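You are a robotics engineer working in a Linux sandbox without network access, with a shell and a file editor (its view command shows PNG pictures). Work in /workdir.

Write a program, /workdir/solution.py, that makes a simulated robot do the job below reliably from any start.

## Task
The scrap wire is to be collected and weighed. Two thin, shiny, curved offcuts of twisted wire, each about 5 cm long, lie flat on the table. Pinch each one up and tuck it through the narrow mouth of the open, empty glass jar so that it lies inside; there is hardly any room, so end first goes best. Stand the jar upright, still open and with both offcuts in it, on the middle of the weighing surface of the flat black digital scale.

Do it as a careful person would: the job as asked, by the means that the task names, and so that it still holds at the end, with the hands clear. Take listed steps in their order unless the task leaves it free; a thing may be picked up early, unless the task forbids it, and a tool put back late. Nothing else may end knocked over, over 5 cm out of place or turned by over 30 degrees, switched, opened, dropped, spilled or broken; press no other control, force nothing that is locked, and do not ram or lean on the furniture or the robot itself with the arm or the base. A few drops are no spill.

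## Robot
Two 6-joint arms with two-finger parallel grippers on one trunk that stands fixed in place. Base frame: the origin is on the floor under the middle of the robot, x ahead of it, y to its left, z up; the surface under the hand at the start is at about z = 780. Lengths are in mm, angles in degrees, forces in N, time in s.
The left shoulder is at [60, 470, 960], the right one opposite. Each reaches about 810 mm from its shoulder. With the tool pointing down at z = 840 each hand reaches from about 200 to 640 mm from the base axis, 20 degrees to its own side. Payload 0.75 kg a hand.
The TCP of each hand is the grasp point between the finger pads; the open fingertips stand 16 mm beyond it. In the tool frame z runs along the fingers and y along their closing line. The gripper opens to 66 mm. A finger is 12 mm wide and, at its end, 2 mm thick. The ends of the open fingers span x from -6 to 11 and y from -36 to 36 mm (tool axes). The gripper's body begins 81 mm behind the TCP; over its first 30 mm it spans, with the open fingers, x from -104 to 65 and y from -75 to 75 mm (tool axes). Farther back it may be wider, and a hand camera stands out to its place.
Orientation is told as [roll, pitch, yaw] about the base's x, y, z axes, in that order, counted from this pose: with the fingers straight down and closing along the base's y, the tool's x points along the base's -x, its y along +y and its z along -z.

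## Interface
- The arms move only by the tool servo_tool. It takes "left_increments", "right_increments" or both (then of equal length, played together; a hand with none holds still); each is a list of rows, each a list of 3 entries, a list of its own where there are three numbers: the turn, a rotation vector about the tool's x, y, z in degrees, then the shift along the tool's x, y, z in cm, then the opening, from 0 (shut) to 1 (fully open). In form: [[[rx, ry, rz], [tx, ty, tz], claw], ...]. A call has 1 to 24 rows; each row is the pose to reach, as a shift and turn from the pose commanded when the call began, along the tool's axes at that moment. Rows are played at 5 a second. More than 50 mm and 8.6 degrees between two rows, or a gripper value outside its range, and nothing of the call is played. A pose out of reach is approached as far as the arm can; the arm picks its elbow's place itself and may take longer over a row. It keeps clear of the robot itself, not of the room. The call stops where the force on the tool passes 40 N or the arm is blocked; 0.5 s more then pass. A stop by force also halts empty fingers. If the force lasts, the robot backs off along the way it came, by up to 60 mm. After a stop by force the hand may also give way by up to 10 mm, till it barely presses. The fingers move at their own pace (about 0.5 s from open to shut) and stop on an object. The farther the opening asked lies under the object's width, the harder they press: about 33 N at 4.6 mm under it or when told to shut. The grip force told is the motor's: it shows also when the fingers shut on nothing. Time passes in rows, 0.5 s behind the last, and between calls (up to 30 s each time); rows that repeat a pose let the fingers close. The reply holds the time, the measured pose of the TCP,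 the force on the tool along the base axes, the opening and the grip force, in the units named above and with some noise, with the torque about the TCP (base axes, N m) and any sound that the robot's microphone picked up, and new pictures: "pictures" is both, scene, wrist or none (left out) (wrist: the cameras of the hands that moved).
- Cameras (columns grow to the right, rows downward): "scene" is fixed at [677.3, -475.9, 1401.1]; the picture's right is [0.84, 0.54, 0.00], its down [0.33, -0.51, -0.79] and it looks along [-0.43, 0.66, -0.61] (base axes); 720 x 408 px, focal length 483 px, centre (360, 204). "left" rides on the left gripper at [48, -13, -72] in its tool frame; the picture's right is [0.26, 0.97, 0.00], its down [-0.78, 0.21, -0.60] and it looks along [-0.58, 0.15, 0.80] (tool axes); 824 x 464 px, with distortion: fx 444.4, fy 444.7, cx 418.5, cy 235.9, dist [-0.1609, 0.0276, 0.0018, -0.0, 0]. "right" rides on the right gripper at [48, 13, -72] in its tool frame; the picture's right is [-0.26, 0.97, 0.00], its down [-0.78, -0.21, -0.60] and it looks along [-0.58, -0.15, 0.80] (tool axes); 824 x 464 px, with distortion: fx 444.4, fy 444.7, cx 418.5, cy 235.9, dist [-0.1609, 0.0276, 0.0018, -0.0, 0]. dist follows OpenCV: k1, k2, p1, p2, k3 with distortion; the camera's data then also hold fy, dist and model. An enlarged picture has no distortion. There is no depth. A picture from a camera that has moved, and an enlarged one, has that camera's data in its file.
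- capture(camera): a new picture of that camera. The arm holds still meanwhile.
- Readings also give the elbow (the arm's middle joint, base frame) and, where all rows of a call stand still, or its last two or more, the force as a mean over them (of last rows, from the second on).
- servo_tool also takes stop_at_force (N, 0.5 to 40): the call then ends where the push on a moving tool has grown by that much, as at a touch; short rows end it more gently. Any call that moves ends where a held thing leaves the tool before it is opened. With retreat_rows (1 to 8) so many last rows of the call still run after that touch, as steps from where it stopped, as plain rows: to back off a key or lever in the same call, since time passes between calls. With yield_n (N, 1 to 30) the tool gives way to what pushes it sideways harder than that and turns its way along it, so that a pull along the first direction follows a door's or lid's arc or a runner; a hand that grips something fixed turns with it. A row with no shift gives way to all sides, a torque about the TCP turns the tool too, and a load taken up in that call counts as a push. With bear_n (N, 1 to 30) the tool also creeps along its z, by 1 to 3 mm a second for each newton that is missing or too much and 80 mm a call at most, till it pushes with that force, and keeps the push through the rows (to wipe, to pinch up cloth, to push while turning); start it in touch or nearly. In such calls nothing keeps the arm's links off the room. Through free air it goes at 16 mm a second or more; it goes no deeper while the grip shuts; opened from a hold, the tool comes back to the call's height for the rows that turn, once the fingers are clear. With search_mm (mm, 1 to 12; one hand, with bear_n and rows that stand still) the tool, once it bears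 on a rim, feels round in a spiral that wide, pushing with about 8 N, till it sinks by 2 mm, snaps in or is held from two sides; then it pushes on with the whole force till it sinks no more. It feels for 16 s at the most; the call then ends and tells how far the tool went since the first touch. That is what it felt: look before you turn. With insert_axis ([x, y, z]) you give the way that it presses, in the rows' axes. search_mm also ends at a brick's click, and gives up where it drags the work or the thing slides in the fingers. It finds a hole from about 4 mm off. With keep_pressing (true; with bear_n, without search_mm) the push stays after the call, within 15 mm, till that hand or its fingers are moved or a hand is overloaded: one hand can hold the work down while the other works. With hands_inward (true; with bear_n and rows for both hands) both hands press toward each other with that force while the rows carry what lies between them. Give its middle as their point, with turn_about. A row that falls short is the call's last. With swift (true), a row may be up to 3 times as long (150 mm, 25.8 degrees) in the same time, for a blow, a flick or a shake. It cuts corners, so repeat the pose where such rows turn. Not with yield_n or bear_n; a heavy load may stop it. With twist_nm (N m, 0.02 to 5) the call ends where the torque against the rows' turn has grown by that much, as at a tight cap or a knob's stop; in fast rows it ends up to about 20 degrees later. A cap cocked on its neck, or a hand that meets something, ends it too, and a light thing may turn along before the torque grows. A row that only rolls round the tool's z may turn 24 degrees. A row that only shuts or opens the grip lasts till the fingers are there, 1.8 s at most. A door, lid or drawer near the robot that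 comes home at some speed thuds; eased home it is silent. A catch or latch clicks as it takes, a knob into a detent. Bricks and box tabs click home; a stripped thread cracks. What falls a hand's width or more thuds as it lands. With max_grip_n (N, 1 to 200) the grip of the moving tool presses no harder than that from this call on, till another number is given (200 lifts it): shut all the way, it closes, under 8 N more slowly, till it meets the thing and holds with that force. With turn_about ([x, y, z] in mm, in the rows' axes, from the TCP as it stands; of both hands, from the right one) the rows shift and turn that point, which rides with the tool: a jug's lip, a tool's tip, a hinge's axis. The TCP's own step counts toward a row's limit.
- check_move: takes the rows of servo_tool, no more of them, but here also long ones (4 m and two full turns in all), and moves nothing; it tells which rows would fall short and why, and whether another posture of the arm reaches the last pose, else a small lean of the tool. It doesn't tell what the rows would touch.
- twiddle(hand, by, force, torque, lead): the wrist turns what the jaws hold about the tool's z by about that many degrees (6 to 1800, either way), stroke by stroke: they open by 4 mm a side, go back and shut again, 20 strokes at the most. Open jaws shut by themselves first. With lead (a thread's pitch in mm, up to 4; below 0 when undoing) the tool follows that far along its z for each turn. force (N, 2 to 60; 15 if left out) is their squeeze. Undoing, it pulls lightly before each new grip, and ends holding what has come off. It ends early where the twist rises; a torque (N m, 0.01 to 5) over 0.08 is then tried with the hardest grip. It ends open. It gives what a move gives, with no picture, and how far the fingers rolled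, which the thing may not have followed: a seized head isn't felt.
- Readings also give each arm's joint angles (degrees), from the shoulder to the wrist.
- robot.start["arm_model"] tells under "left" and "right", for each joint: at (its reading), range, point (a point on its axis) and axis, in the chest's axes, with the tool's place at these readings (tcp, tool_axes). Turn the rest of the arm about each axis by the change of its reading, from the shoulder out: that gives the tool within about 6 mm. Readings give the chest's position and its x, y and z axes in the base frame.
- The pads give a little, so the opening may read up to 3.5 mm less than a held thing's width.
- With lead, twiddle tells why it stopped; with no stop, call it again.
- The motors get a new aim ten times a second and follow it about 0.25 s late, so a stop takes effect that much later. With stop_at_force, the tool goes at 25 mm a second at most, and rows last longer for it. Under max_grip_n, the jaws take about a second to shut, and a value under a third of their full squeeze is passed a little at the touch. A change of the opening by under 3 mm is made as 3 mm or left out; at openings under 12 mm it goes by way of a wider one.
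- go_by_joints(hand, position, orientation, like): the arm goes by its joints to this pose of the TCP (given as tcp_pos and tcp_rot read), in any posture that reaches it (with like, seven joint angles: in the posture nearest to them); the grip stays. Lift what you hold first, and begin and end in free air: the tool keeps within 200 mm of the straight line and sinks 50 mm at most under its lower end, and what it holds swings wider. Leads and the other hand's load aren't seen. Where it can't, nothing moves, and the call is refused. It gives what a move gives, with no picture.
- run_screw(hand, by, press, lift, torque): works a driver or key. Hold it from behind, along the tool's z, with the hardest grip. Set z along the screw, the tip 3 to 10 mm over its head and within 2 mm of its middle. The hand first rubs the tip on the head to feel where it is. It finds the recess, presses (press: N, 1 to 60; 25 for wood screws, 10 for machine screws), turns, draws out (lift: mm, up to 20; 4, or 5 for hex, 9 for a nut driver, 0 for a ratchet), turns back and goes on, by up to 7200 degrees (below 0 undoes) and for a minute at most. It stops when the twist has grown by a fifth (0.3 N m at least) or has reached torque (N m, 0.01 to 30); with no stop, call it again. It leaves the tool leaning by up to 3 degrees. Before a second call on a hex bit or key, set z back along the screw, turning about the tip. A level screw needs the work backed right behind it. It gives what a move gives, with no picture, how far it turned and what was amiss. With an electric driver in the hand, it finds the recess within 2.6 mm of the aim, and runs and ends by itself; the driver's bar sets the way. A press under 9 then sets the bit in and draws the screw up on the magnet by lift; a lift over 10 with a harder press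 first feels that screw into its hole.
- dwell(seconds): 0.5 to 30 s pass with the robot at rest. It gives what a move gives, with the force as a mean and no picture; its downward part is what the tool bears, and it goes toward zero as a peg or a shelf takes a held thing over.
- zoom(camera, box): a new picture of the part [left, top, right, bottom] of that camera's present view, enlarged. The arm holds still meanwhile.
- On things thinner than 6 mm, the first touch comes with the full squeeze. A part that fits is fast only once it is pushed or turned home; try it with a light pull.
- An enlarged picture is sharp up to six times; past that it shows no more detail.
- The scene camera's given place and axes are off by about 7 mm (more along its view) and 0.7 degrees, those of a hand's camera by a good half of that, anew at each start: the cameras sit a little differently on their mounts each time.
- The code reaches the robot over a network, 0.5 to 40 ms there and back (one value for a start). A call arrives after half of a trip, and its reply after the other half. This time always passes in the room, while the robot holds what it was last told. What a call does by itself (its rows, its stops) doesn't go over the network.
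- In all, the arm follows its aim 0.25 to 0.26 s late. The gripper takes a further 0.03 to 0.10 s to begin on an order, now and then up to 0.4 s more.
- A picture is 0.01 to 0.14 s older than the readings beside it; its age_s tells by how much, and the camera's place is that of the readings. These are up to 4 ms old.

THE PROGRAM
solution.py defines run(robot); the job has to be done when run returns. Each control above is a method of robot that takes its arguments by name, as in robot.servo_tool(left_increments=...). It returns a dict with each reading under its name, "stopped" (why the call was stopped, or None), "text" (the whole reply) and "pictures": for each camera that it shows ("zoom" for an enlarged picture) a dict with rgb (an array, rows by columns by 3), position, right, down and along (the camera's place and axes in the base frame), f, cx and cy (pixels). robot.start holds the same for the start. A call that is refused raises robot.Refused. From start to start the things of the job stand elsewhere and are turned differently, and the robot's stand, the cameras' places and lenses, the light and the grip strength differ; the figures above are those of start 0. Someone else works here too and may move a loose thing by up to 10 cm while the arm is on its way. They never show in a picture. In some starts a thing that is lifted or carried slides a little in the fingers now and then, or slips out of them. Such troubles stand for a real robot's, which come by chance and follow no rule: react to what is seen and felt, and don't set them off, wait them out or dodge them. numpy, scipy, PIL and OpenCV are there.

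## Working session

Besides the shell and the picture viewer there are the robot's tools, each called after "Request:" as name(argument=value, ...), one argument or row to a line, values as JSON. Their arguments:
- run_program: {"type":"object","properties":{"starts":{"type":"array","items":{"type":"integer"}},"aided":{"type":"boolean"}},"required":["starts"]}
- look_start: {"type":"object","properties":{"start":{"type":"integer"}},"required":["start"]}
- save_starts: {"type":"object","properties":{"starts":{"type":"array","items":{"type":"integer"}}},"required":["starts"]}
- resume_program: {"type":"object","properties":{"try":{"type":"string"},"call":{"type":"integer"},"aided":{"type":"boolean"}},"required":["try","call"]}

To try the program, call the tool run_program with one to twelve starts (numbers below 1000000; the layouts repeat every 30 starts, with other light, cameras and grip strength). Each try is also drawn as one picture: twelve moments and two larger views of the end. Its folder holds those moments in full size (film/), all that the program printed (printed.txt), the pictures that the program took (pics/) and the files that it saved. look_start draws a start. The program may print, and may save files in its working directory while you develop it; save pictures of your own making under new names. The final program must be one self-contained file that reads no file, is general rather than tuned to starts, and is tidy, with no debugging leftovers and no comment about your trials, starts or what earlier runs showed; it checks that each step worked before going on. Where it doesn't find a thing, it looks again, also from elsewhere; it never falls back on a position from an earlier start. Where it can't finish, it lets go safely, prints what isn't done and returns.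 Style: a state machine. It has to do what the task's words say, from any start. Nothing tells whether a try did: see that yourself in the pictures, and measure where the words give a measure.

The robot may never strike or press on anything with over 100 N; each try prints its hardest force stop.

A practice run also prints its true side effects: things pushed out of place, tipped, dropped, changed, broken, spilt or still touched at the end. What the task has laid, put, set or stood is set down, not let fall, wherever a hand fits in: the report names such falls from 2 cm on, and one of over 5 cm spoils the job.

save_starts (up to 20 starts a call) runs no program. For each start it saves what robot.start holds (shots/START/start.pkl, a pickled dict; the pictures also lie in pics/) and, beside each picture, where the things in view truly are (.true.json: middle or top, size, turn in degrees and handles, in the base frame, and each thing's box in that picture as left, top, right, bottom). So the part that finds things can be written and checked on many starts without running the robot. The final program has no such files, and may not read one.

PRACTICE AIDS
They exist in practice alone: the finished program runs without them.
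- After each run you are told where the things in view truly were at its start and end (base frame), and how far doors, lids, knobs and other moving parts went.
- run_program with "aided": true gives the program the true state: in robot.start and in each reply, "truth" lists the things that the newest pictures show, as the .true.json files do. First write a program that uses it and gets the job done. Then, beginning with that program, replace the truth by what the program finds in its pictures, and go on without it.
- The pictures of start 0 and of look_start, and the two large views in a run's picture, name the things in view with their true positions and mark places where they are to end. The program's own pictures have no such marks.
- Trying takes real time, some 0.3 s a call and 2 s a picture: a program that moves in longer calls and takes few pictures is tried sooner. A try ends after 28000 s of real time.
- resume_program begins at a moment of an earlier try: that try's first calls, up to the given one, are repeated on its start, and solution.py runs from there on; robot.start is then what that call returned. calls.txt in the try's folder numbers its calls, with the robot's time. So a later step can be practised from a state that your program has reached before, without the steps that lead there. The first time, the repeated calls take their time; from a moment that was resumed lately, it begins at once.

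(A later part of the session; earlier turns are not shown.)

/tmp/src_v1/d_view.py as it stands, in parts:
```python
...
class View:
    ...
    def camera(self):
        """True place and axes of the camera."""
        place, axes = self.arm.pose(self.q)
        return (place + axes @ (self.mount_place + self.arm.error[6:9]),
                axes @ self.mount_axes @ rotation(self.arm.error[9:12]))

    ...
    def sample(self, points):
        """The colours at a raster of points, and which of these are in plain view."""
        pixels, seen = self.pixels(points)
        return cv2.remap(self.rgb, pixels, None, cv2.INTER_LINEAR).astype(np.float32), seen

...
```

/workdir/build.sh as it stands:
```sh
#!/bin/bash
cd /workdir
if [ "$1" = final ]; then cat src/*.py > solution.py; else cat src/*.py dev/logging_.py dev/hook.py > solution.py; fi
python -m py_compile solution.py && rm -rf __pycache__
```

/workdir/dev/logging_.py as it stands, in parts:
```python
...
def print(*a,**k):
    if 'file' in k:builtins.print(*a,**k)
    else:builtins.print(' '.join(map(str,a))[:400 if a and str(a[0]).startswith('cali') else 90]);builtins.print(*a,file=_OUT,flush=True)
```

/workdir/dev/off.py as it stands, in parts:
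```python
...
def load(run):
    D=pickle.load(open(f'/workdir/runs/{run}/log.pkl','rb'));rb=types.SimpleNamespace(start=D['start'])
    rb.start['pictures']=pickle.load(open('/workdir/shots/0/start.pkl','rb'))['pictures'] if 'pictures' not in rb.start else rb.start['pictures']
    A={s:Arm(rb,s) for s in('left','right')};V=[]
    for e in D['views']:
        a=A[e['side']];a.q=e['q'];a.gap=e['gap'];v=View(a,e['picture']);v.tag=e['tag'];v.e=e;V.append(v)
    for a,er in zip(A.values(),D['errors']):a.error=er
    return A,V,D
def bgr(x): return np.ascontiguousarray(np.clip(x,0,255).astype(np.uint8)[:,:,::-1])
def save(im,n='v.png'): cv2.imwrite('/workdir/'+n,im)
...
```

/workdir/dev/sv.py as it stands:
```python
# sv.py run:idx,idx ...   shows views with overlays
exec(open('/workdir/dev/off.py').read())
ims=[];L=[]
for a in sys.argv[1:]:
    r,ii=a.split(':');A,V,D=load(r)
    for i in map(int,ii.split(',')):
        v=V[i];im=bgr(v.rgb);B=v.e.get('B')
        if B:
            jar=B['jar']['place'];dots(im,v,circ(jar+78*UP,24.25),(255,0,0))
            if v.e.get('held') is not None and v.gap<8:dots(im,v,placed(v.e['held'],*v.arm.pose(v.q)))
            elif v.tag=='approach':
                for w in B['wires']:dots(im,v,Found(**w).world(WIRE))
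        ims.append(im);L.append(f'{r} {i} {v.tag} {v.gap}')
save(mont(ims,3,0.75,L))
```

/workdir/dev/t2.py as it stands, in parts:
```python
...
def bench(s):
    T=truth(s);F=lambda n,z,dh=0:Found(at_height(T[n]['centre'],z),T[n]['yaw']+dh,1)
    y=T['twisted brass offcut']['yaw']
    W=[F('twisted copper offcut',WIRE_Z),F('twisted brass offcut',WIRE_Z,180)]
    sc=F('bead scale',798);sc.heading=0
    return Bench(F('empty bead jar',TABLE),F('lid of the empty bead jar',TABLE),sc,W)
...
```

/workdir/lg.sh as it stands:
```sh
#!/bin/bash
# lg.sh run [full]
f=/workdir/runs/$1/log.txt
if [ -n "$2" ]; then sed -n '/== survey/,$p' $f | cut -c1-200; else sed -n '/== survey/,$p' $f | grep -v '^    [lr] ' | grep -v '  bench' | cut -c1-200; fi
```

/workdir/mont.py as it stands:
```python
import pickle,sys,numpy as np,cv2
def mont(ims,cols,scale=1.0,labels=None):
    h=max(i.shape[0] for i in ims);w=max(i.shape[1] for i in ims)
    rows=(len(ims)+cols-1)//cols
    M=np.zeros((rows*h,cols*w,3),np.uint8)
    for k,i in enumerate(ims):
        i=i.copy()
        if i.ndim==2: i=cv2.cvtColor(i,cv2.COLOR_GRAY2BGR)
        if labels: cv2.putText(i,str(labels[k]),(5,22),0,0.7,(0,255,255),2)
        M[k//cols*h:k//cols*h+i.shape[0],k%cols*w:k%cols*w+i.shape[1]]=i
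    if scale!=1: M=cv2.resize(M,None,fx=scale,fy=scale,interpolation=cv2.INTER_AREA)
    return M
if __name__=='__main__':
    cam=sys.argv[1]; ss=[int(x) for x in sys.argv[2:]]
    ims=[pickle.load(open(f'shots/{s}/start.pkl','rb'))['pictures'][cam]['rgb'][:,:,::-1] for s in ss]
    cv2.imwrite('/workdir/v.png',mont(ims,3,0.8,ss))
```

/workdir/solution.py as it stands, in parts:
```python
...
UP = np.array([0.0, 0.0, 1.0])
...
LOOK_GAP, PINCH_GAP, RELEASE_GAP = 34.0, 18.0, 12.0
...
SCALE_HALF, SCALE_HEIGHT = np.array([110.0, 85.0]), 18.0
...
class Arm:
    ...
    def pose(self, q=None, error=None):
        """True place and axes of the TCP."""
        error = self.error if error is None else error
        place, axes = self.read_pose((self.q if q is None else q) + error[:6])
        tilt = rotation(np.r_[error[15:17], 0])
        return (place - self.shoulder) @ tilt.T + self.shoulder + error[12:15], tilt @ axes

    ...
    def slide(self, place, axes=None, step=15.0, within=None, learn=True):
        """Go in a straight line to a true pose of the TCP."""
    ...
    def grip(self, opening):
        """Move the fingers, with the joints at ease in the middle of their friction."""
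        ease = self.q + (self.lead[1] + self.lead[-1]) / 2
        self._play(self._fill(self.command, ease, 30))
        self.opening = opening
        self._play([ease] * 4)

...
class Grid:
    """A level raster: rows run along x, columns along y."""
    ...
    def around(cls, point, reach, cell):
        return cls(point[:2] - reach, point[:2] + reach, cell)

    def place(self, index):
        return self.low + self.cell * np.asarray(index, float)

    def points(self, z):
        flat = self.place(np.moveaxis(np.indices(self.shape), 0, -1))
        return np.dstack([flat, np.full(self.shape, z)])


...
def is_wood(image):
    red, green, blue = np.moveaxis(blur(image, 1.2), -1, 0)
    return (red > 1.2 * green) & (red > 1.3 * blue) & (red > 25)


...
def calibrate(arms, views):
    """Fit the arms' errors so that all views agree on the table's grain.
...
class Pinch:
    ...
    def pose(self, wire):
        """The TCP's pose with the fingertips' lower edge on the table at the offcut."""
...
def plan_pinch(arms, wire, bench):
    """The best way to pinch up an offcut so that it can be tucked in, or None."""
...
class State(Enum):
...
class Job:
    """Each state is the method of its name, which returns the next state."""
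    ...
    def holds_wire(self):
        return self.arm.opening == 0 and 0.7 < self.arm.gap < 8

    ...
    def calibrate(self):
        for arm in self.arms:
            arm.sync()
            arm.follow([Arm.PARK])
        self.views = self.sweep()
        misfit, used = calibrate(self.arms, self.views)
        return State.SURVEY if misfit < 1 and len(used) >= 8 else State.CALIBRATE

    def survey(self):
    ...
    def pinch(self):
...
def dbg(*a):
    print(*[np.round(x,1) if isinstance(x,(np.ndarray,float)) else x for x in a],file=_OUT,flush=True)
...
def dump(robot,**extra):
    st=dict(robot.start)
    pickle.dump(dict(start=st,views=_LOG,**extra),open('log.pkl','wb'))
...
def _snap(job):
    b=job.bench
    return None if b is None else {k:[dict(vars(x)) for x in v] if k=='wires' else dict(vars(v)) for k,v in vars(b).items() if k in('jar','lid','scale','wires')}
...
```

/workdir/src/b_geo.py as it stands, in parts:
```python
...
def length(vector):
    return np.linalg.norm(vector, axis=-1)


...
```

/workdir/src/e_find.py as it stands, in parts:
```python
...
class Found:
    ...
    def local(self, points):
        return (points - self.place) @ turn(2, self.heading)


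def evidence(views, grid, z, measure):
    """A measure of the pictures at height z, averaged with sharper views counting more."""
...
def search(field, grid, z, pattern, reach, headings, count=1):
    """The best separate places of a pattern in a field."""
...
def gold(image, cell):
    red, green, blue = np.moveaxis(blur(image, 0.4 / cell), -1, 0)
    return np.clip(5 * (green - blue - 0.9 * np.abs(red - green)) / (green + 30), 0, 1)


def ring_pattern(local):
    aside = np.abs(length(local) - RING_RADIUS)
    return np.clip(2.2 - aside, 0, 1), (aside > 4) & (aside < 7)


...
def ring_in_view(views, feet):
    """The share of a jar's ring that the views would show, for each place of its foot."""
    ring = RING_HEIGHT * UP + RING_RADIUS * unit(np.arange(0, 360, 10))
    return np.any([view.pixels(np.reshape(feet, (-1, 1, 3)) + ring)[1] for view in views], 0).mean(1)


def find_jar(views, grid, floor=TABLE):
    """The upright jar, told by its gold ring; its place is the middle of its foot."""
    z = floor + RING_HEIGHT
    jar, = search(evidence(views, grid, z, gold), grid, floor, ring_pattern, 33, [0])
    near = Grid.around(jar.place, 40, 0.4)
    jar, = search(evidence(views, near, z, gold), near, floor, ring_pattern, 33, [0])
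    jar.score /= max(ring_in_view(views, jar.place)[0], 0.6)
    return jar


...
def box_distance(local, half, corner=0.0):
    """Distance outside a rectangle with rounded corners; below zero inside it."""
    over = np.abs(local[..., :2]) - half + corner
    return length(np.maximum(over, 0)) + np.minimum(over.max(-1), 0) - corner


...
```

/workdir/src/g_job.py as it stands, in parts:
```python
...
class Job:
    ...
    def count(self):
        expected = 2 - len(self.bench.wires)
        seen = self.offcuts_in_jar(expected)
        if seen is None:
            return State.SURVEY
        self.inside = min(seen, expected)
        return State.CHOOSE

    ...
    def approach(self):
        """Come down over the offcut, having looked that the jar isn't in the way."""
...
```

```bash
cd /workdir && cat >> src/e_find.py <<'E'


def scale_fits(views, scale):
    """Whether no table shows within the outline that the scale is thought to have."""
    grid, z = Grid.around(scale.place, 140, 1.0), scale.place[2]
    out = box_distance(scale.local(grid.points(z)), SCALE_HALF, 20)
    wood = evidence(views, grid, z, lambda image, _: is_wood(image))
    return wood[(out < -4) & (out > -14)].mean() < 0.05
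E
cat > dev/x_pinch.py <<'E'
def run(robot):
    global PRESS
    job=Job(robot)
    try:
        job.calibrate();job.survey();R={}
        for wire in list(job.bench.wires):
            home=replace(wire)
            for k in range(12):
                PRESS=(0.0,0.6,1.0)[k%3]
                try:
                    for _ in range(3):
                        job.grip=plan_pinch(job.arms,wire,job.bench);job.wire=wire
                        s=job.approach()
                        if s is not State.CHOOSE:break
                    if s is not State.PINCH:dbg('lost');break
                    s=job.pinch();r=f'{job.arm.gap}'
                except Blocked as e:
                    r='B'
                    try:
                        job.arm.grip(0);job.arm.slide(job.arm.pose()[0]+22*UP,learn=False);r+=f'{job.arm.gap}'
                    except Blocked:r+='B'
                R.setdefault((tuple(home.place[:2].astype(int).tolist()),PRESS),[]).append(r);dbg('RESULT',PRESS,r)
                if job.holds_wire():
                    pl,ax=job.grip.pose(home);a=job.arm
                    a.slide(pl+15*UP,ax,learn=False);a.slide(pl-2*UP,ax,step=5,learn=False);a.grip(PINCH_GAP);a.slide(pl+22*UP,ax,learn=False)
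                    wire.place,wire.heading=home.place,home.heading
        for k,v in R.items():print(k,' '.join(v))
    except Exception:dbg(traceback.format_exc());raise
    finally:dump(robot,errors=[a.error for a in job.arms],B=_snap(job))
E
./build.sh && cat dev/x_pinch.py >> solution.py
```

```text
(no output)
```

Request:
run_program(
  starts=[51,57,39,36],
)

```text
start 51: the program ran to its end; ended at 354 s after 246 calls; force stops 0; side effects: none; picture: runs/012_start51/film.png
truly, at the start (base frame, mm): twisted copper offcut middle [385.0, -66.0, 781.0], turned -46.0 degrees; empty bead jar middle [441.0, 102.0, 826.0], turned 84.0 degrees; twisted brass offcut middle [512.0, -1.0, 781.0], turned -58.0 degrees; bead scale pan top [438.0, 250.0, 798.0], turned -90.0 degrees; lid of the empty bead jar middle [320.0, -100.0, 787.0], turned -90.0 degrees; bead scale tare button middle [334.0, 195.0, 799.0], slid to -0.0 (shut 0.0, open 2.0); bead scale middle [420.0, 250.0, 789.0], turned -90.0 degrees; coiler crank middle [605.0, 312.0, 899.0], turned to 0.0 degrees (shut 0.0, open 360.0); tree pendant in its resin mould middle [605.0, -45.0, 786.0], turned -90.0 degrees
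truly, at the end (base frame, mm): twisted copper offcut middle [386.0, -67.0, 781.0], turned -39.0 degrees; empty bead jar middle [441.0, 102.0, 826.0], turned 84.0 degrees; twisted brass offcut middle [512.0, -1.0, 781.0], turned -58.0 degrees; bead scale pan top [438.0, 250.0, 798.0], turned -90.0 degrees; lid of the empty bead jar middle [320.0, -100.0, 787.0], turned -90.0 degrees; tree pendant in its resin mould middle [605.0, -45.0, 786.0], turned -90.0 degrees; bead scale tare button middle [334.0, 195.0, 799.0], slid to -0.0 (shut 0.0, open 2.0); pliers middle [671.0, 32.0, 788.0], turned 0.0 degrees; half-twisted copper tree middle [710.0, -55.0, 845.0], turned -90.0 degrees; bead scale middle [420.0, 250.0, 789.0], turned -90.0 degrees; coiler crank middle [605.0, 312.0, 899.0], turned to 0.0 degrees (shut 0.0, open 360.0); coiler reel middle [678.0, 400.0, 820.0], turned to 0.0 degrees (shut 0.0, open 360.0); bead dish middle [700.0, 200.0, 806.0], turned -90.0 degrees; dusting brush middle [605.0, 680.0, 788.0], turned -90.0 degrees; turquoise sapling set in fresh resin middle [688.0, 568.0, 830.0], turned -90.0 degrees
truly, parts that move: bead scale tare button slides from 0 (shut) to 2 (open) mm: -0 at the start, -0 to -0 on the way, -0 at the end; coiler crank turns from 0 (shut) to 360 (open) degrees: 0 at the start, 0 to 0 on the way, 0 at the end; coiler reel turns from 0 (shut) to 360 (open) degrees: 0 at the start, 0 to 0 on the way, 0 at the end; turntable switch slides from 0 (shut) to 16 (open) mm: 0 at the start, 0 to 0 on the way, 0 at the end
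((388, -64), 0.0) 1.4 1.4 1.4 1.6
((388, -64), 0.6) 1.6 1.4 1.6 1.6
((388, -64), 1.0) 1.4 1.4 1.4 1.4

start 57: the program ran to its end; ended at 629 s after 415 calls; force stops 1, the hardest at 40 N; side effects: none; picture: runs/012_start57/film.png
truly, at the start (base frame, mm): twisted copper offcut middle [537.0, -184.0, 781.0], turned 106.0 degrees; empty bead jar middle [454.0, 56.0, 826.0], turned 87.0 degrees; twisted brass offcut middle [370.0, 54.0, 781.0], turned -40.0 degrees; bead scale pan top [438.0, 250.0, 798.0], turned -90.0 degrees; lid of the empty bead jar middle [320.0, -100.0, 787.0], turned -90.0 degrees; bead scale tare button middle [334.0, 195.0, 799.0], slid to -0.0 (shut 0.0, open 2.0); bead scale middle [420.0, 250.0, 789.0], turned -90.0 degrees; coiler crank middle [605.0, 312.0, 899.0], turned to 0.0 degrees (shut 0.0, open 360.0); tree pendant in its resin mould middle [605.0, -45.0, 786.0], turned -90.0 degrees
truly, at the end (base frame, mm): twisted copper offcut middle [536.0, -181.0, 781.0], turned 109.0 degrees; empty bead jar middle [454.0, 56.0, 826.0], turned 87.0 degrees; twisted brass offcut middle [374.0, 57.0, 781.0], turned -25.0 degrees; bead scale pan top [438.0, 250.0, 798.0], turned -90.0 degrees; lacy copper tree middle [651.0, -289.0, 846.0], turned -90.0 degrees; tree pendant in its resin mould middle [605.0, -45.0, 786.0], turned -90.0 degrees; trailing bead plant middle [603.0, -397.0, 837.0], turned -90.0 degrees; half-twisted copper tree middle [710.0, -55.0, 845.0], turned -90.0 degrees; lid of the empty bead jar middle [320.0, -100.0, 787.0], turned -90.0 degrees; olive pebble tree middle [738.0, -316.0, 850.0], turned -90.0 degrees; pliers middle [671.0, 32.0, 788.0], turned 0.0 degrees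; mixed chip tree middle [710.0, -417.0, 843.0], turned -90.0 degrees; tiered copper tree middle [822.0, -224.0, 883.0], turned -90.0 degrees; flat copper tree middle [608.0, -511.0, 821.0], turned -90.0 degrees; blue grey pebble middle [873.0, -260.0, 790.0], turned -90.0 degrees; weeping garnet tree middle [862.0, -341.0, 868.0], turned -90.0 degrees
truly, parts that move: bead scale tare button slides from 0 (shut) to 2 (open) mm: -0 at the start, -0 to -0 on the way, -0 at the end; coiler crank turns from 0 (shut) to 360 (open) degrees: 0 at the start, 0 to 0 on the way, 0 at the end; coiler reel turns from 0 (shut) to 360 (open) degrees: 0 at the start, 0 to 0 on the way, 0 at the end; turntable switch slides from 0 (shut) to 16 (open) mm: 0 at the start, 0 to 0 on the way, 0 at the end
((369, 49), 0.0) 1.5 1.5 B0.0 B0.0
((369, 49), 0.6) 1.5 1.5 1.5 1.5
((369, 49), 1.0) 1.5 1.5 1.5 1.5
((531, -190), 0.0) 1.5 2.0 0.0 2.0
((531, -190), 0.6) 1.5 2.1 2.0 2.2
((531, -190), 1.0) 2.2 B0.0 1.5 2.2

start 39: the program crashed; ended at 183 s after 115 calls; force stops 0; side effects: offcut copper is still touched; picture: runs/012_start39/film.png
truly, at the start (base frame, mm): twisted copper offcut middle [539.0, 31.0, 781.0], turned 134.0 degrees; empty bead jar middle [457.0, 102.0, 826.0], turned 149.0 degrees; twisted brass offcut middle [578.0, -49.0, 781.0], turned -80.0 degrees; bead scale pan top [488.0, 250.0, 798.0], turned -90.0 degrees; bead scale tare button middle [384.0, 195.0, 799.0], slid to -0.0 (shut 0.0, open 2.0); bead scale middle [470.0, 250.0, 789.0], turned -90.0 degrees; lid of the empty bead jar middle [370.0, -100.0, 787.0], turned -90.0 degrees; coiler crank middle [655.0, 312.0, 899.0], turned to 0.0 degrees (shut 0.0, open 360.0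)
truly, at the end (base frame, mm): twisted copper offcut middle [527.0, 26.0, 803.0], turned 94.0 degrees; empty bead jar middle [512.0, 96.0, 826.0], turned 148.0 degrees; twisted brass offcut middle [578.0, -64.0, 781.0], turned -58.0 degrees; bead scale pan top [488.0, 250.0, 798.0], turned -90.0 degrees; tree pendant in its resin mould middle [655.0, -45.0, 786.0], turned -90.0 degrees; pliers middle [721.0, 32.0, 788.0], turned 0.0 degrees; lid of the empty bead jar middle [370.0, -100.0, 787.0], turned -90.0 degrees; bead scale tare button middle [384.0, 195.0, 799.0], slid to -0.0 (shut 0.0, open 2.0); bead scale middle [470.0, 250.0, 789.0], turned -90.0 degrees; half-twisted copper tree middle [760.0, -55.0, 845.0], turned -90.0 degrees; bead dish middle [750.0, 200.0, 806.0], turned -90.0 degrees; coiler crank middle [655.0, 312.0, 899.0], turned to 0.0 degrees (shut 0.0, open 360.0); coiler reel middle [728.0, 400.0, 820.0], turned to 0.0 degrees (shut 0.0, open 360.0); jar of blue glass beads middle [890.0, 245.0, 826.0], turned -90.0 degrees; lid of the jar of blue glass beads middle [890.0, 245.0, 869.0], turned -90.0 degrees
truly, parts that move: bead scale tare button slides from 0 (shut) to 2 (open) mm: -0 at the start, -0 to -0 on the way, -0 at the end; coiler crank turns from 0 (shut) to 360 (open) degrees: 0 at the start, 0 to 0 on the way, 0 at the end; coiler reel turns from 0 (shut) to 360 (open) degrees: 0 at the start, 0 to 0 on the way, 0 at the end; turntable switch slides from 0 (shut) to 16 (open) mm: 0 at the start, 0 to 0 on the way, 0 at the end
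Traceback (most recent call last):
  File "solution.py", line 1382, in run
    a.slide(pl+15*UP,ax,learn=False);a.slide(pl-2*UP,ax,step=5,learn=False);a.grip(PINCH_GAP);a.slide(pl+22*UP,ax,learn=False)
    ~~~~~~~^^^^^^^^^^^^^^^^^^^^^^^^^
  File "solution.py", line 275, in slide
    raise Blocked("out of reach")
<run_path>.Blocked: out of reach

start 36: the program ran to its end; ended at 274 s after 145 calls; force stops 1, the hardest at 40 N; side effects: none; picture: runs/012_start36/film.png
truly, at the start (base frame, mm): twisted copper offcut middle [435.0, -139.0, 781.0], turned 169.0 degrees; empty bead jar middle [371.0, 101.0, 826.0], turned 100.0 degrees; twisted brass offcut middle [290.0, 57.0, 781.0], turned -1.0 degrees; bead scale pan top [438.0, 300.0, 798.0], turned -90.0 degrees; lid of the empty bead jar middle [320.0, -50.0, 787.0], turned -90.0 degrees; bead scale tare button middle [334.0, 245.0, 799.0], slid to -0.0 (shut 0.0, open 2.0); bead scale middle [420.0, 300.0, 789.0], turned -90.0 degrees; coiler crank middle [605.0, 362.0, 899.0], turned to 0.0 degrees (shut 0.0, open 360.0); tree pendant in its resin mould middle [605.0, 5.0, 786.0], turned -90.0 degrees; coiler reel middle [678.0, 450.0, 820.0], turned to 0.0 degrees (shut 0.0, open 360.0); bead dish middle [700.0, 250.0, 806.0], turned -90.0 degrees
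truly, at the end (base frame, mm): twisted copper offcut middle [435.0, -139.0, 781.0], turned 169.0 degrees; empty bead jar middle [371.0, 101.0, 826.0], turned 100.0 degrees; twisted brass offcut middle [293.0, 56.0, 781.0], turned 17.0 degrees; bead scale pan top [438.0, 300.0, 798.0], turned -90.0 degrees; lid of the empty bead jar middle [320.0, -50.0, 787.0], turned -90.0 degrees; lacy copper tree middle [651.0, -239.0, 846.0], turned -90.0 degrees; trailing bead plant middle [603.0, -347.0, 837.0], turned -90.0 degrees; coiler crank middle [605.0, 362.0, 899.0], turned to 0.0 degrees (shut 0.0, open 360.0); olive pebble tree middle [738.0, -266.0, 850.0], turned -90.0 degrees; bead scale middle [420.0, 300.0, 789.0], turned -90.0 degrees; mixed chip tree middle [710.0, -367.0, 843.0], turned -90.0 degrees; flat copper tree middle [608.0, -461.0, 821.0], turned -90.0 degrees; bead scale tare button middle [334.0, 245.0, 799.0], slid to -0.0 (shut 0.0, open 2.0); little copper tree middle [611.0, -553.0, 820.0], turned -90.0 degrees; bare wire tree middle [809.0, -410.0, 881.0], turned -90.0 degrees
truly, parts that move: bead scale tare button slides from 0 (shut) to 2 (open) mm: -0 at the start, -0 to -0 on the way, -0 at the end; coiler crank turns from 0 (shut) to 360 (open) degrees: 0 at the start, 0 to 0 on the way, 0 at the end; coiler reel turns from 0 (shut) to 360 (open) degrees: 0 at the start, 0 to 0 on the way, 0 at the end
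((296, 55), 0.0) 1.6 B0.0
((296, 55), 0.6) 1.5
((296, 55), 1.0) 1.5
```

```bash
cd /workdir && for s in 51 36 39; do echo "--- $s"; ./lg.sh 012_start$s | grep -v '^  look' | head -14 | cut -c1-260; done; echo; ./lg.sh 012_start36 1 | tail -22; echo ---51; ./lg.sh 012_start51 | tail -8; echo --- 39;  ./lg.sh 012_start39 | grep -E 'RESULT|lost|find_jar' | cut -c1-80 | paste -sd' ' | fold -w 250
```

```text
--- 51
== survey inside 0
   find_scale [([423.0, 252.0, 798.0], 0, 0.58)]
   find_jar [([443.1, 103.0, 780.0], 0, np.float64(0.64))]
   find_jar [([440.5, 104.1, 798.0], 0, np.float64(0.1))]
   find_wires [([512.8, -0.8, 781.5], 120, 0.67), ([387.8, -63.8, 781.5], 316, 0.63), ([513.4, 16.2, 781.5], 56, 0.37), ([628.8, -35.2, 781.5], 326, 0.31), ([593.3, 113.9, 781.5], 106, 0.29), ([369.1,
   find_wires [([512.1, -0.5, 781.5], 118, 0.7)]
   find_wires [([388.4, -64.8, 781.5], 312, 0.58)]
== approach inside 0
   find_jar [([442.7, 103.5, 780.0], 0, np.float64(0.61))]
   find_wires [([511.4, 13.5, 781.5], 70, 0.43)]
== approach inside 0
   find_jar [([442.8, 103.5, 780.0], 0, np.float64(0.6))]
   find_wires [([509.6, 6.7, 781.5], 90, 0.54)]
== approach inside 0
--- 36
== survey inside 0
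   find_scale [([424.0, 301.0, 798.0], 0, 0.62)]
   find_jar [([375.6, 101.9, 780.0], 0, np.float64(0.63))]
   find_jar [([367.8, 102.6, 798.0], 0, np.float64(0.15))]
   find_wires [([295.4, 55.5, 781.5], 178, 0.62), ([441.3, -140.0, 781.5], 170, 0.55), ([341.7, 319.7, 781.5], 240, 0.33), ([309.2, 65.8, 781.5], 258, 0.3), ([634.7, 16.5, 781.5], 298, 0.29), ([596.0,
   find_wires [([296.2, 55.6, 781.5], 180, 0.67)]
   find_wires [([441.0, -140.7, 781.5], 172, 0.66)]
== approach inside 0
   find_jar [([216.8, 79.8, 780.0], 0, np.float64(0.08))]
   find_wires [([296.8, 55.9, 781.5], 184, 0.63)]
== pinch inside 0
RESULT 0.0 1.6
== approach inside 0
   find_jar [([219.2, 76.6, 780.0], 0, np.float64(0.11))]
--- 39
== survey inside 0
   find_scale [([464.0, 252.0, 798.0], 0, 0.76)]
   find_jar [([451.7, 104.9, 780.0], 0, np.float64(0.65))]
   find_jar [([438.6, 91.4, 798.0], 0, np.float64(0.08))]
   find_wires [([572.0, -46.1, 781.5], 98, 0.58), ([532.8, 32.3, 781.5], 136, 0.57), ([673.6, -349.3, 781.5], 310, 0.3), ([634.0, -50.0, 781.5], 128, 0.27), ([630.7, -370.7, 781.5], 150, 0.27), ([606.
   find_wires [([572.3, -47.3, 781.5], 100, 0.68)]
   find_wires [([532.1, 32.6, 781.5], 136, 0.67)]
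== approach inside 0
   find_jar [([507.3, 99.1, 780.0], 0, np.float64(0.65))]
== approach inside 0
   find_jar [([506.9, 99.3, 780.0], 0, np.float64(0.64))]
   find_wires [([573.4, -37.4, 781.5], 70, 0.47)]
== approach inside 0
   find_jar [([507.0, 99.0, 780.0], 0, np.float64(0.63))]

   find_jar [([584.0, -270.3, 780.0], 0, np.float64(0.07))]
    r 6 tcp [ 433.1 -141.8  813.9] q [ 48.9  38.2  83.6 -22.9  61.   98.5] lead [ 0.1 -0.3  0.5  0.1 -0.4 -0.2] gap 33.5 F [2. 3. 5.] t 248.7
  look 37 right approach
   find_wires [([434.4, -138.5, 781.5], 154, 0.65)]
== approach inside 0
    r 39 tcp [ 442.8 -147.5  938.5] q [  35.    51.1   35.6   14.3  116.4 -146.9] lead [-0.  -0.4  0.2  0.5 -0.2 -0.5] gap 33.5 F [-24. -16.  -6.] t 259.5
  look 38 right approach
   find_jar [([402.0, -81.1, 780.0], 0, np.float64(0.14))]
    r 6 tcp [ 443.3 -146.5  812.8] q [  34.9   56.    50.2   13.3   96.8 -151.6] lead [ 0.  -0.1  0.1  0.4  0.1 -0.4] gap 33.5 F [4. 3. 6.] t 261.3
  look 39 right approach
   find_wires [([441.7, -139.8, 781.5], 172, 0.69)]
== approach inside 0
    r 39 tcp [ 431.6 -145.1  928.1] q [ 48.8  29.4  75.5 -19.9  78.1  90.6] lead [ 0.2 -2.3  0.1  0.1 -0.4  0. ] gap 33.5 F [14. 15.  1.] t 272.4
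  look 40 right approach
   find_jar [([551.7, -304.4, 780.0], 0, np.float64(0.07))]
    r 6 tcp [ 433.5 -142.9  812.5] q [ 48.9  38.5  83.5 -23.1  61.1  98.1] lead [ 0.2 -0.3  0.3  0.4 -0.3 -0.1] gap 33.5 F [3. 3. 5.] t 274.1
  look 41 right approach
   find_wires [([434.8, -139.2, 781.5], 156, 0.65)]
lost
((296, 55), 0.0) 1.6 B0.0
((296, 55), 0.6) 1.5
((296, 55), 1.0) 1.5
---51
  look 62 right approach
   find_wires [([389.1, -66.4, 781.5], 326, 0.63)]
== pinch inside 0
  look 63 right pinch
RESULT 1.0 1.4
((388, -64), 0.0) 1.4 1.4 1.4 1.6
((388, -64), 0.6) 1.6 1.4 1.6 1.6
((388, -64), 1.0) 1.4 1.4 1.4 1.4
--- 39
   find_jar [([451.7, 104.9, 780.0], 0, np.float64(0.65))]    find_jar [([438.6, 91.4, 798.0], 0, np.float64(0.08))]    find_jar [([507.3, 99.1, 780.0], 0, np.float64(0.65))]    find_jar [([506.9, 99.3, 780.0], 0, np.float64(0.64))]    find_jar [([50
7.0, 99.0, 780.0], 0, np.float64(0.63))] RESULT 0.0 1.4    find_jar [([506.9, 98.7, 780.0], 0, np.float64(0.59))] lost    find_jar [([507.1, 99.2, 780.0], 0, np.float64(0.76))]    find_jar [([507.2, 99.3, 780.0], 0, np.float64(0.75))] RESULT 0.0 0.0 
   find_jar [([507.1, 99.0, 780.0], 0, np.float64(0.75))]    find_jar [([507.1, 99.3, 780.0], 0, np.float64(0.77))] RESULT 0.6 1.4    find_jar [([507.1, 99.0, 780.0], 0, np.float64(0.74))]    find_jar [([507.3, 99.0, 780.0], 0, np.float64(0.77))] RES
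ULT 1.0 1.4
```

```bash
cd /workdir && ./lg.sh 012_start57 1 | grep -B4 -A3 BLOCKED | cut -c1-180
```

```text
   find_wires [([535.7, -186.7, 781.5], 102, 0.79)]
== pinch inside 0
    r 4 tcp [ 526.5 -178.   801.7] q [ 40.8  66.8  32.2 -22.8  95.  -59.8] lead [-0.1  0.8 -2.8 -0.1  1.3 -0.1] gap 18.1 F [-24. -20.   4.] t 498.7
    r 2 tcp [ 526.5 -176.8  800.8] q [ 40.9  67.8  30.5 -23.1  96.  -59.9] lead [ 0.2  0.  -1.4 -0.1  0.6 -0.4] gap 18.1 F [6. 5. 4.] t 499.6
  BLOCKED stopped in row 4 (right hand): the force on the tool passed its limit at 40 N (the readings are from after the stop); the commanded pose is now the measured one | 
    r 5 tcp [ 526.3 -176.3  799.1] q [ 41.   67.9  30.7 -23.   95.7 -59.7] lead [0. 0. 0. 0. 0. 0.] gap 18.1 F [-14. -13.  -0.] t 500.9
    r 1 tcp [ 529.2 -172.8  809.9] q [ 41.   67.9  28.4 -23.   96.9 -60.3] lead [-0.1 -1.2  1.4 -0.2 -0.7  0.5] gap 18.1 F [-12. -10.  -2.] t 501.6
    r 4 tcp [ 527.9 -175.1  803.3] q [ 41.   67.7  30.1 -23.1  95.9 -59.9] lead [-0.1 -1.  -0.3 -0.1  0.3  0.1] gap 0.0 F [24. 20. -4.] t 503.1
```

```bash
cd /workdir && for s in 57 36; do ./lg.sh 012_start$s 1 | grep -B9 'RESULT 0.0 B' | cut -c1-170; echo; done; python dev/sv.py 012_start51:17,19,21 012_start36:37,39,38
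```

```text
  look 36 left approach
   find_jar [([451.7, 50.6, 780.0], 0, 0.59)]
    l 7 tcp [353.9  65.7 808.4] q [ 50.9  28.6 104.4  15.1  24.3 154.7] lead [-0.3 -0.1 -0.3  0.2 -0.  -0.1] gap 33.5 F [ 2. -3.  6.] t 269.1
  look 37 left approach
   find_wires [([370.8, 51.1, 781.5], 150, 0.77)]
== pinch inside 0
    l 1 tcp [354.1  65.5 808.4] q [ 50.9  28.6 104.4  15.2  24.2 154.9] lead [-0.1 -1.2 -0.5  0.   0.1 -0.1] gap 18.5 F [ 2. -3. -2.] t 270.0
    l 4 tcp [354.   65.4 808.5] q [ 50.9  28.6 104.4  15.2  24.3 154.7] lead [-0.1 -1.1 -0.5 -0.   0.1  0.1] gap 0.0 F [ 0. -2. -0.] t 271.5
    l 3 tcp [352.9  66.3 827.9] q [ 50.9  26.  104.3  14.   26.9 156.5] lead [-0.1 -2.3 -1.2 -0.5  0.6  0.6] gap 0.0 F [-1.  1. -9.] t 272.6
RESULT 0.0 B0.0
--
  look 44 left approach
   find_jar [([451.7, 50.8, 780.0], 0, 0.57)]
    l 6 tcp [356.9  62.4 807. ] q [ 51.   29.3 103.7  14.4  23.9 155.2] lead [-0.4 -0.9  0.6  0.6  0.2 -0.6] gap 33.5 F [ 2. -4.  6.] t 317.9
  look 45 left approach
   find_wires [([369.7, 52.2, 781.5], 150, 0.79)]
== pinch inside 0
    l 1 tcp [356.8  63.1 806.4] q [ 50.9  29.3 103.7  14.4  24.  155.3] lead [-0.  -1.6 -0.1  0.3 -0.2 -0.1] gap 18.5 F [-3.  4. -1.] t 319.2
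    l 4 tcp [356.8  62.4 806.6] q [ 50.9  29.3 103.8  15.   23.7 154.7] lead [-0.  -1.5 -0.2 -0.3  0.1  0.4] gap 0.0 F [ 1. -2.  0.] t 320.7
    l 3 tcp [357.3  61.8 827.4] q [ 50.9  26.9 103.   13.3  27.  156.9] lead [-0.  -2.6 -0.4 -0.  -0.2  0. ] gap 0.0 F [ -2.   1. -10.] t 321.8
RESULT 0.0 B0.0

== pinch inside 0
    l 2 tcp [285.5  50.8 805. ] q [  64.8   31.7   95.7   -9.4   45.5 -137.5] lead [-0.1 -0.2 -0.7 -0.2 -0.3  0.2] gap 18.5 F [-7. 12.  4.] t 200.0
    l 5 tcp [285.6  51.2 796.6] q [  64.8   32.5   96.2   -9.6   43.9 -137. ] lead [-0.1  0.6  0.  -0.3 -0.6  0.3] gap 19.1 F [-0. -3. 19.] t 201.6
    l 1 tcp [285.5  51.4 796.7] q [  64.8   32.5   96.2   -9.6   44.1 -137.2] lead [-0.  -1.1 -0.2  0.1 -0.3  0.1] gap 18.6 F [-2.  4. -0.] t 202.2
  BLOCKED stopped in row 1 (left hand): the force on the tool passed its limit at 40 N (the readings are from after the stop); the commanded pose is now the measured one 
    l 4 tcp [285.6  50.8 798.9] q [  64.7   32.2   96.2   -9.4   44.1 -137.3] lead [0. 0. 0. 0. 0. 0.] gap 3.2 F [-2.  4. -0.] t 203.0
    l 1 tcp [286.4  50.9 799.8] q [  64.7   32.1   96.2   -9.8   44.  -136.8] lead [-0.  -0.9 -0.3  0.5 -0.  -0.5] gap 0.0 F [ 2. -2. -5.] t 204.2
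    l 4 tcp [286.4  50.6 800.1] q [  64.7   32.1   96.2   -9.7   44.  -136.9] lead [-0.  -0.9 -0.2  0.4 -0.  -0.4] gap 0.0 F [ 3. -4. -4.] t 205.5
    l 3 tcp [287.6  47.7 825.9] q [  64.7   29.4   95.1   -9.    47.1 -137.9] lead [ 0.  -1.6 -0.3 -0.1  0.2  0.2] gap 0.0 F [ 0.  1. -9.] t 206.6
RESULT 0.0 B0.0
```

View /workdir/v.png

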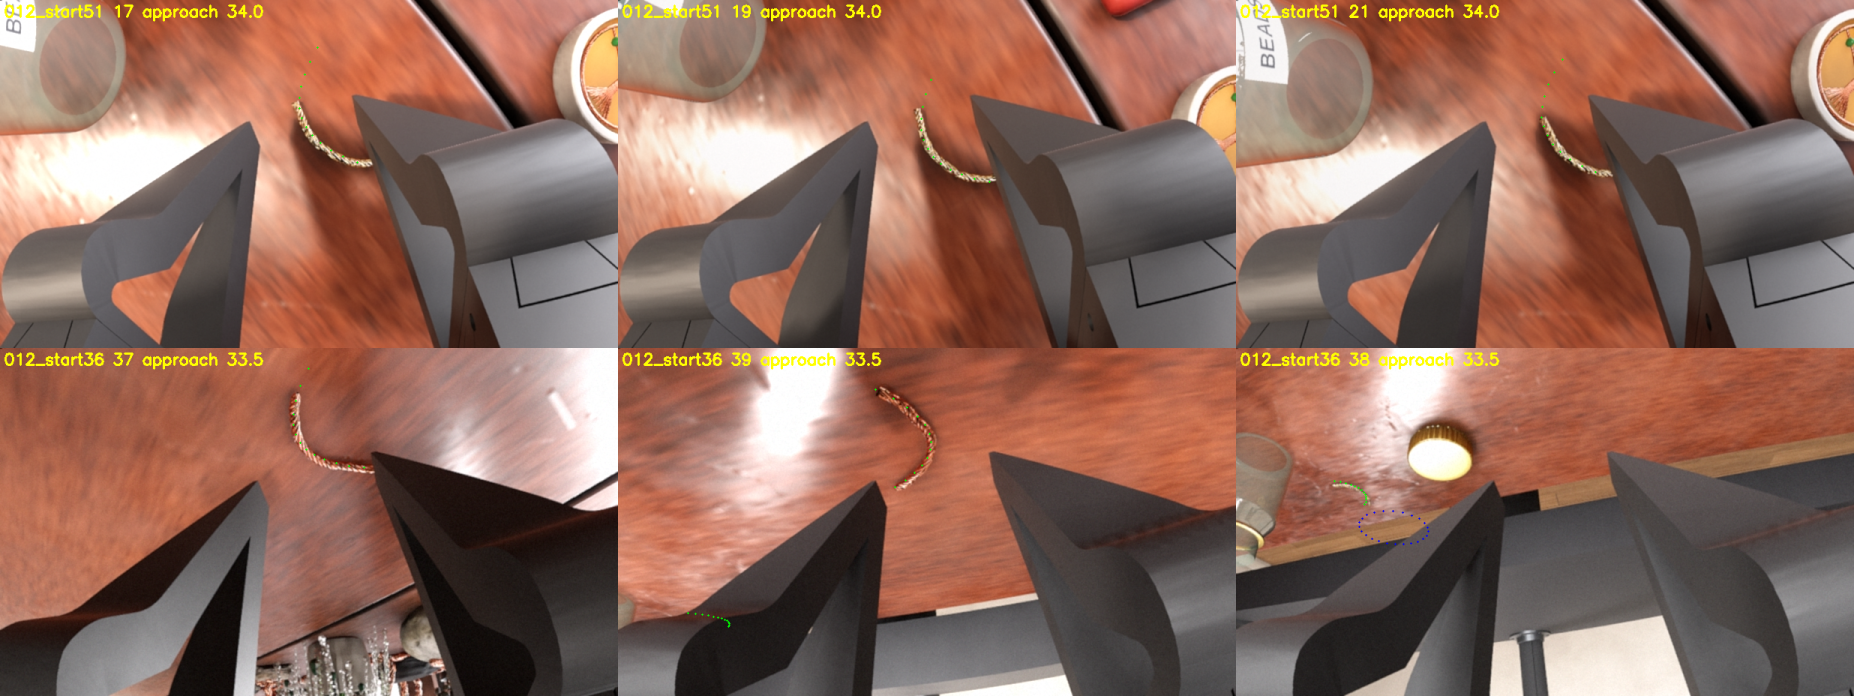

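```bash
cd /workdir && ./lg.sh 012_start36 | grep -B1 find_jar | grep -v '^--' | paste - - | cut -c1-120; python dev/sv.py 012_start36:16,19,22,25,28,31
```

```text
   find_scale [([424.0, 301.0, 798.0], 0, 0.62)]	   find_jar [([375.6, 101.9, 780.0], 0, np.float64(0.63))]
   find_jar [([367.8, 102.6, 798.0], 0, np.float64(0.15))]	  look 16 left approach
   find_jar [([216.8, 79.8, 780.0], 0, np.float64(0.08))]	  look 19 left approach
   find_jar [([219.2, 76.6, 780.0], 0, np.float64(0.11))]	  look 21 left approach
   find_jar [([334.9, -18.9, 780.0], 0, 0.25)]	  look 23 left approach
   find_jar [([217.6, 76.1, 780.0], 0, np.float64(0.12))]	  look 26 left approach
   find_jar [([215.8, 77.8, 780.0], 0, np.float64(0.08))]	  look 28 right approach
   find_jar [([376.3, 102.6, 780.0], 0, 0.49)]	  look 31 left approach
   find_jar [([219.0, 81.4, 780.0], 0, np.float64(0.11))]	  look 33 left approach
   find_jar [([334.6, -22.0, 780.0], 0, 0.31)]	  look 34 left approach
   find_jar [([375.8, 102.6, 780.0], 0, np.float64(0.61))]	  look 35 left approach
   find_jar [([335.0, -22.0, 780.0], 0, 0.31)]	  look 36 right approach
   find_jar [([584.0, -270.3, 780.0], 0, np.float64(0.07))]	  look 38 right approach
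   find_jar [([402.0, -81.1, 780.0], 0, np.float64(0.14))]	  look 40 right approach
   find_jar [([551.7, -304.4, 780.0], 0, np.float64(0.07))]	
```

View /workdir/v.png

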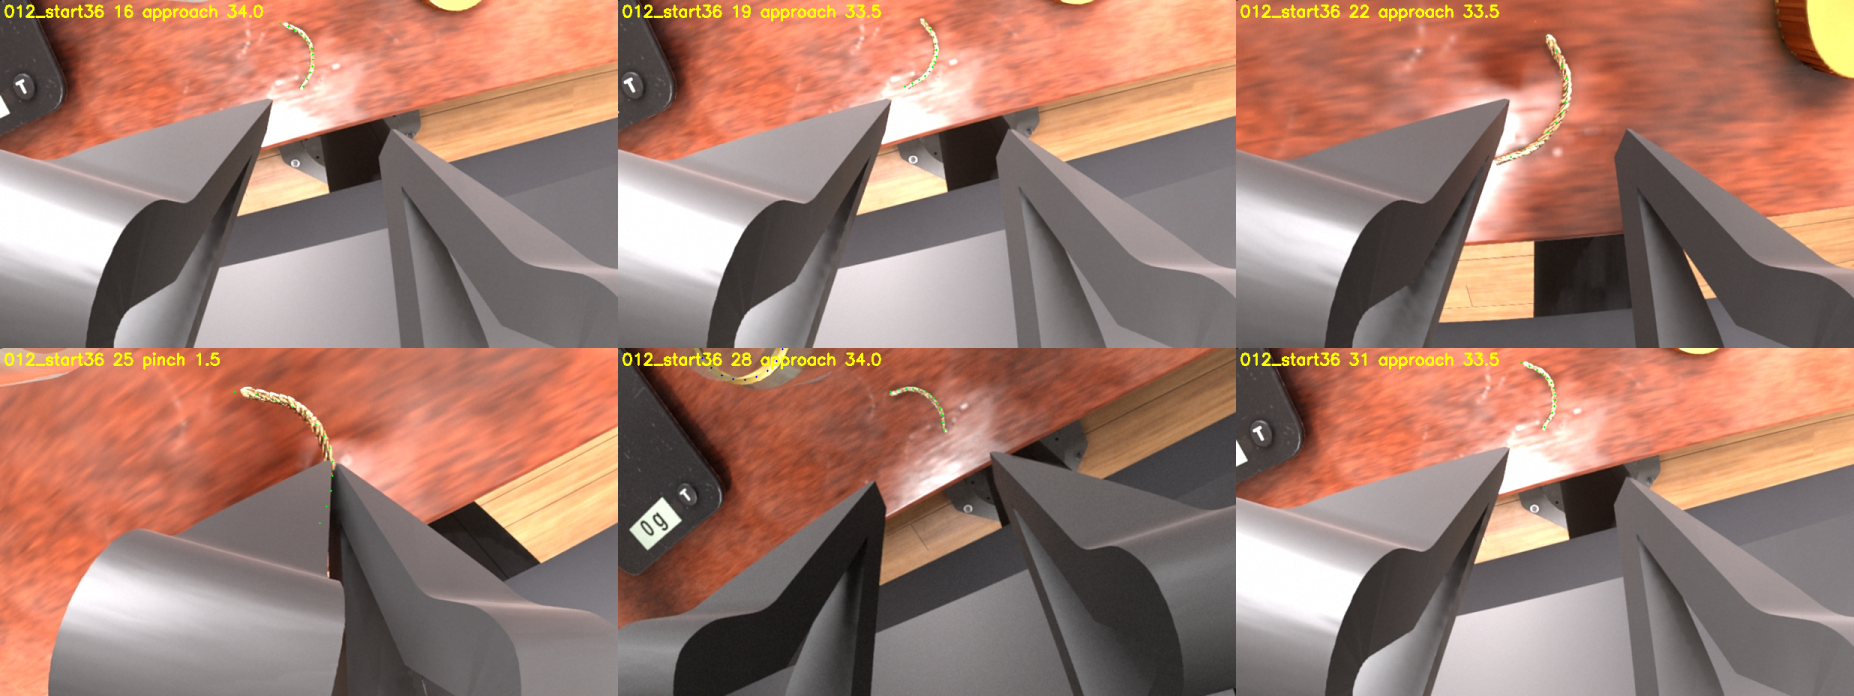

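```bash
cd /workdir && cat > /tmp/ed.py <<'E'
def sub(f,a,b):
    f='/workdir/src/'+f
    t=open(f).read();assert t.count(a)==1,(f,a,t.count(a));open(f,'w').write(t.replace(a,b))
E
python - <<'E'
exec(open('/tmp/ed.py').read())
sub('e_find.py','''def ring_pattern(local):''','''def thin_gold(image, cell):
    """Gold in narrow bands only, so that the lid doesn't pass for the jar's ring."""
    field = gold(image, cell)
    return cv2.morphologyEx(field, cv2.MORPH_TOPHAT, np.ones((int(7 / cell) * 2 + 1,) * 2, np.uint8))


def ring_pattern(local):''')
sub('e_find.py','evidence(views, grid, z, gold), grid, floor','evidence(views, grid, z, thin_gold), grid, floor')
sub('e_find.py','evidence(views, near, z, gold), near, floor','evidence(views, near, z, thin_gold), near, floor')
E
cat > dev/t7.py <<'E'
exec(open('/workdir/dev/off.py').read())
TG=thin_gold;R={}
for r in sorted(sum([glob.glob('/workdir/runs/'+a) for a in sys.argv[1:]],[])):
    r=r.split('/')[-1];A,V,D=load(r);s=int(r.split('start')[1])
    for i,v in enumerate(V[:45]):
        B=v.e.get('B')
        if not B or v.tag in('calibrate','survey','carry','pinch') or (v.tag=='grasp_jar' and v.gap<60):continue
        jar=B['jar']['place']
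        if r=='012_start36':jar=np.array([375.6,102,780])
        for name,fn in(('old',gold),('new',TG)):
            thin_gold=fn
            vis=ring_in_view([v],jar)[0]
            t=find_jar([v],Grid.around(jar,33,1.0),jar[2])
            g=Grid.around(jar,260,1.5);f=evidence([v],g,jar[2]+78,fn);f[length((g.points(0)-jar)[...,:2])<36]=0
            c,=search(f,g,jar[2],ring_pattern,33,[0]);c.score/=max(ring_in_view([v],c.place)[0],0.6)
            R.setdefault((v.tag,name),[]).append((vis,t.score,length(t.place-jar),c.score,r,i))
for k,x in sorted(R.items()):
    a=np.array([y[:4] for y in x]);ok=a[:,0]>0.5
    print(k,len(a),ok.sum(),'true',np.sort(a[ok,1])[:6].round(2),'med',np.median(a[ok,1]).round(2),'false',np.sort(a[:,3])[-4:].round(2),x[a[:,3].argmax()][4:])
E
time python dev/t7.py '011*' '012*' '010_start[28]'
```

```text
('aim', 'new') 20 20 true [0.36 0.47 0.47 0.48 0.5  0.51] med 0.56 false [0.09 0.1  0.12 0.12] ('011_start57', 16)
('aim', 'old') 20 20 true [0.35 0.47 0.48 0.49 0.5  0.51] med 0.55 false [0.11 0.12 0.13 0.17] ('011_start33', 22)
('approach', 'new') 85 14 true [0.6  0.6  0.6  0.61 0.61 0.64] med 0.65 false [0.18 0.2  0.29 0.29] ('012_start36', 33)
('approach', 'old') 85 14 true [0.59 0.6  0.61 0.61 0.61 0.63] med 0.65 false [0.2  0.27 0.29 0.29] ('012_start36', 33)
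('approach_wire', 'new') 25 0 true [] med nan false [0.07 0.08 0.1  0.14] ('011_start51', 14)
('approach_wire', 'old') 25 0 true [] med nan false [0.07 0.08 0.1  0.14] ('011_start51', 14)
('count', 'new') 28 28 true [0.45 0.55 0.57 0.62 0.62 0.63] med 0.65 false [0.13 0.16 0.19 0.29] ('011_start37', 19)
('count', 'old') 28 28 true [0.45 0.55 0.57 0.62 0.62 0.63] med 0.65 false [0.12 0.16 0.19 0.29] ('011_start37', 19)
('grasp_jar', 'new') 15 15 true [0.6  0.64 0.64 0.65 0.66 0.66] med 0.68 false [0.06 0.11 0.12 0.2 ] ('011_start42', 26)
('grasp_jar', 'old') 15 15 true [0.6  0.64 0.64 0.65 0.66 0.66] med 0.68 false [0.16 0.17 0.2  0.23] ('010_start8', 26)
('tuck', 'new') 38 33 true [0.36 0.4  0.41 0.44 0.5  0.51] med 0.57 false [0.11 0.12 0.15 0.15] ('010_start2', 28)
('tuck', 'old') 38 33 true [0.35 0.4  0.41 0.44 0.49 0.5 ] med 0.57 false [0.12 0.12 0.15 0.16] ('011_start42', 18)
real	0m13.993s
user	0m13.313s
sys	0m1.018s
```

```bash
cd /workdir && cat > /tmp/x.py <<'E'
exec(open('/workdir/dev/off.py').read())
ims=[]
for r,i in(('012_start36',33),('011_start37',19)):
    A,V,D=load(r);v=V[i];lid=v.e['B']['lid']['place'];eye=v.camera()[0]
    c=eye+(lid+15*UP-eye)*(eye[2]-858)/(eye[2]-795);g=Grid.around(c,70,0.4)
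    im,seen=v.sample(g.points(858));f=evidence([v],g,858,thin_gold)
    ims+=[cv2.resize(bgr(v.rgb),(620,350)),bgr(im),bgr(np.dstack([f*255]*3))]
save(np.vstack([np.hstack([x[:350] for x in ims[:3]])[:,:1320],np.hstack([x[:350] for x in ims[3:]])[:,:1320]]))
E
python /tmp/x.py
```

```text
(no output)
```

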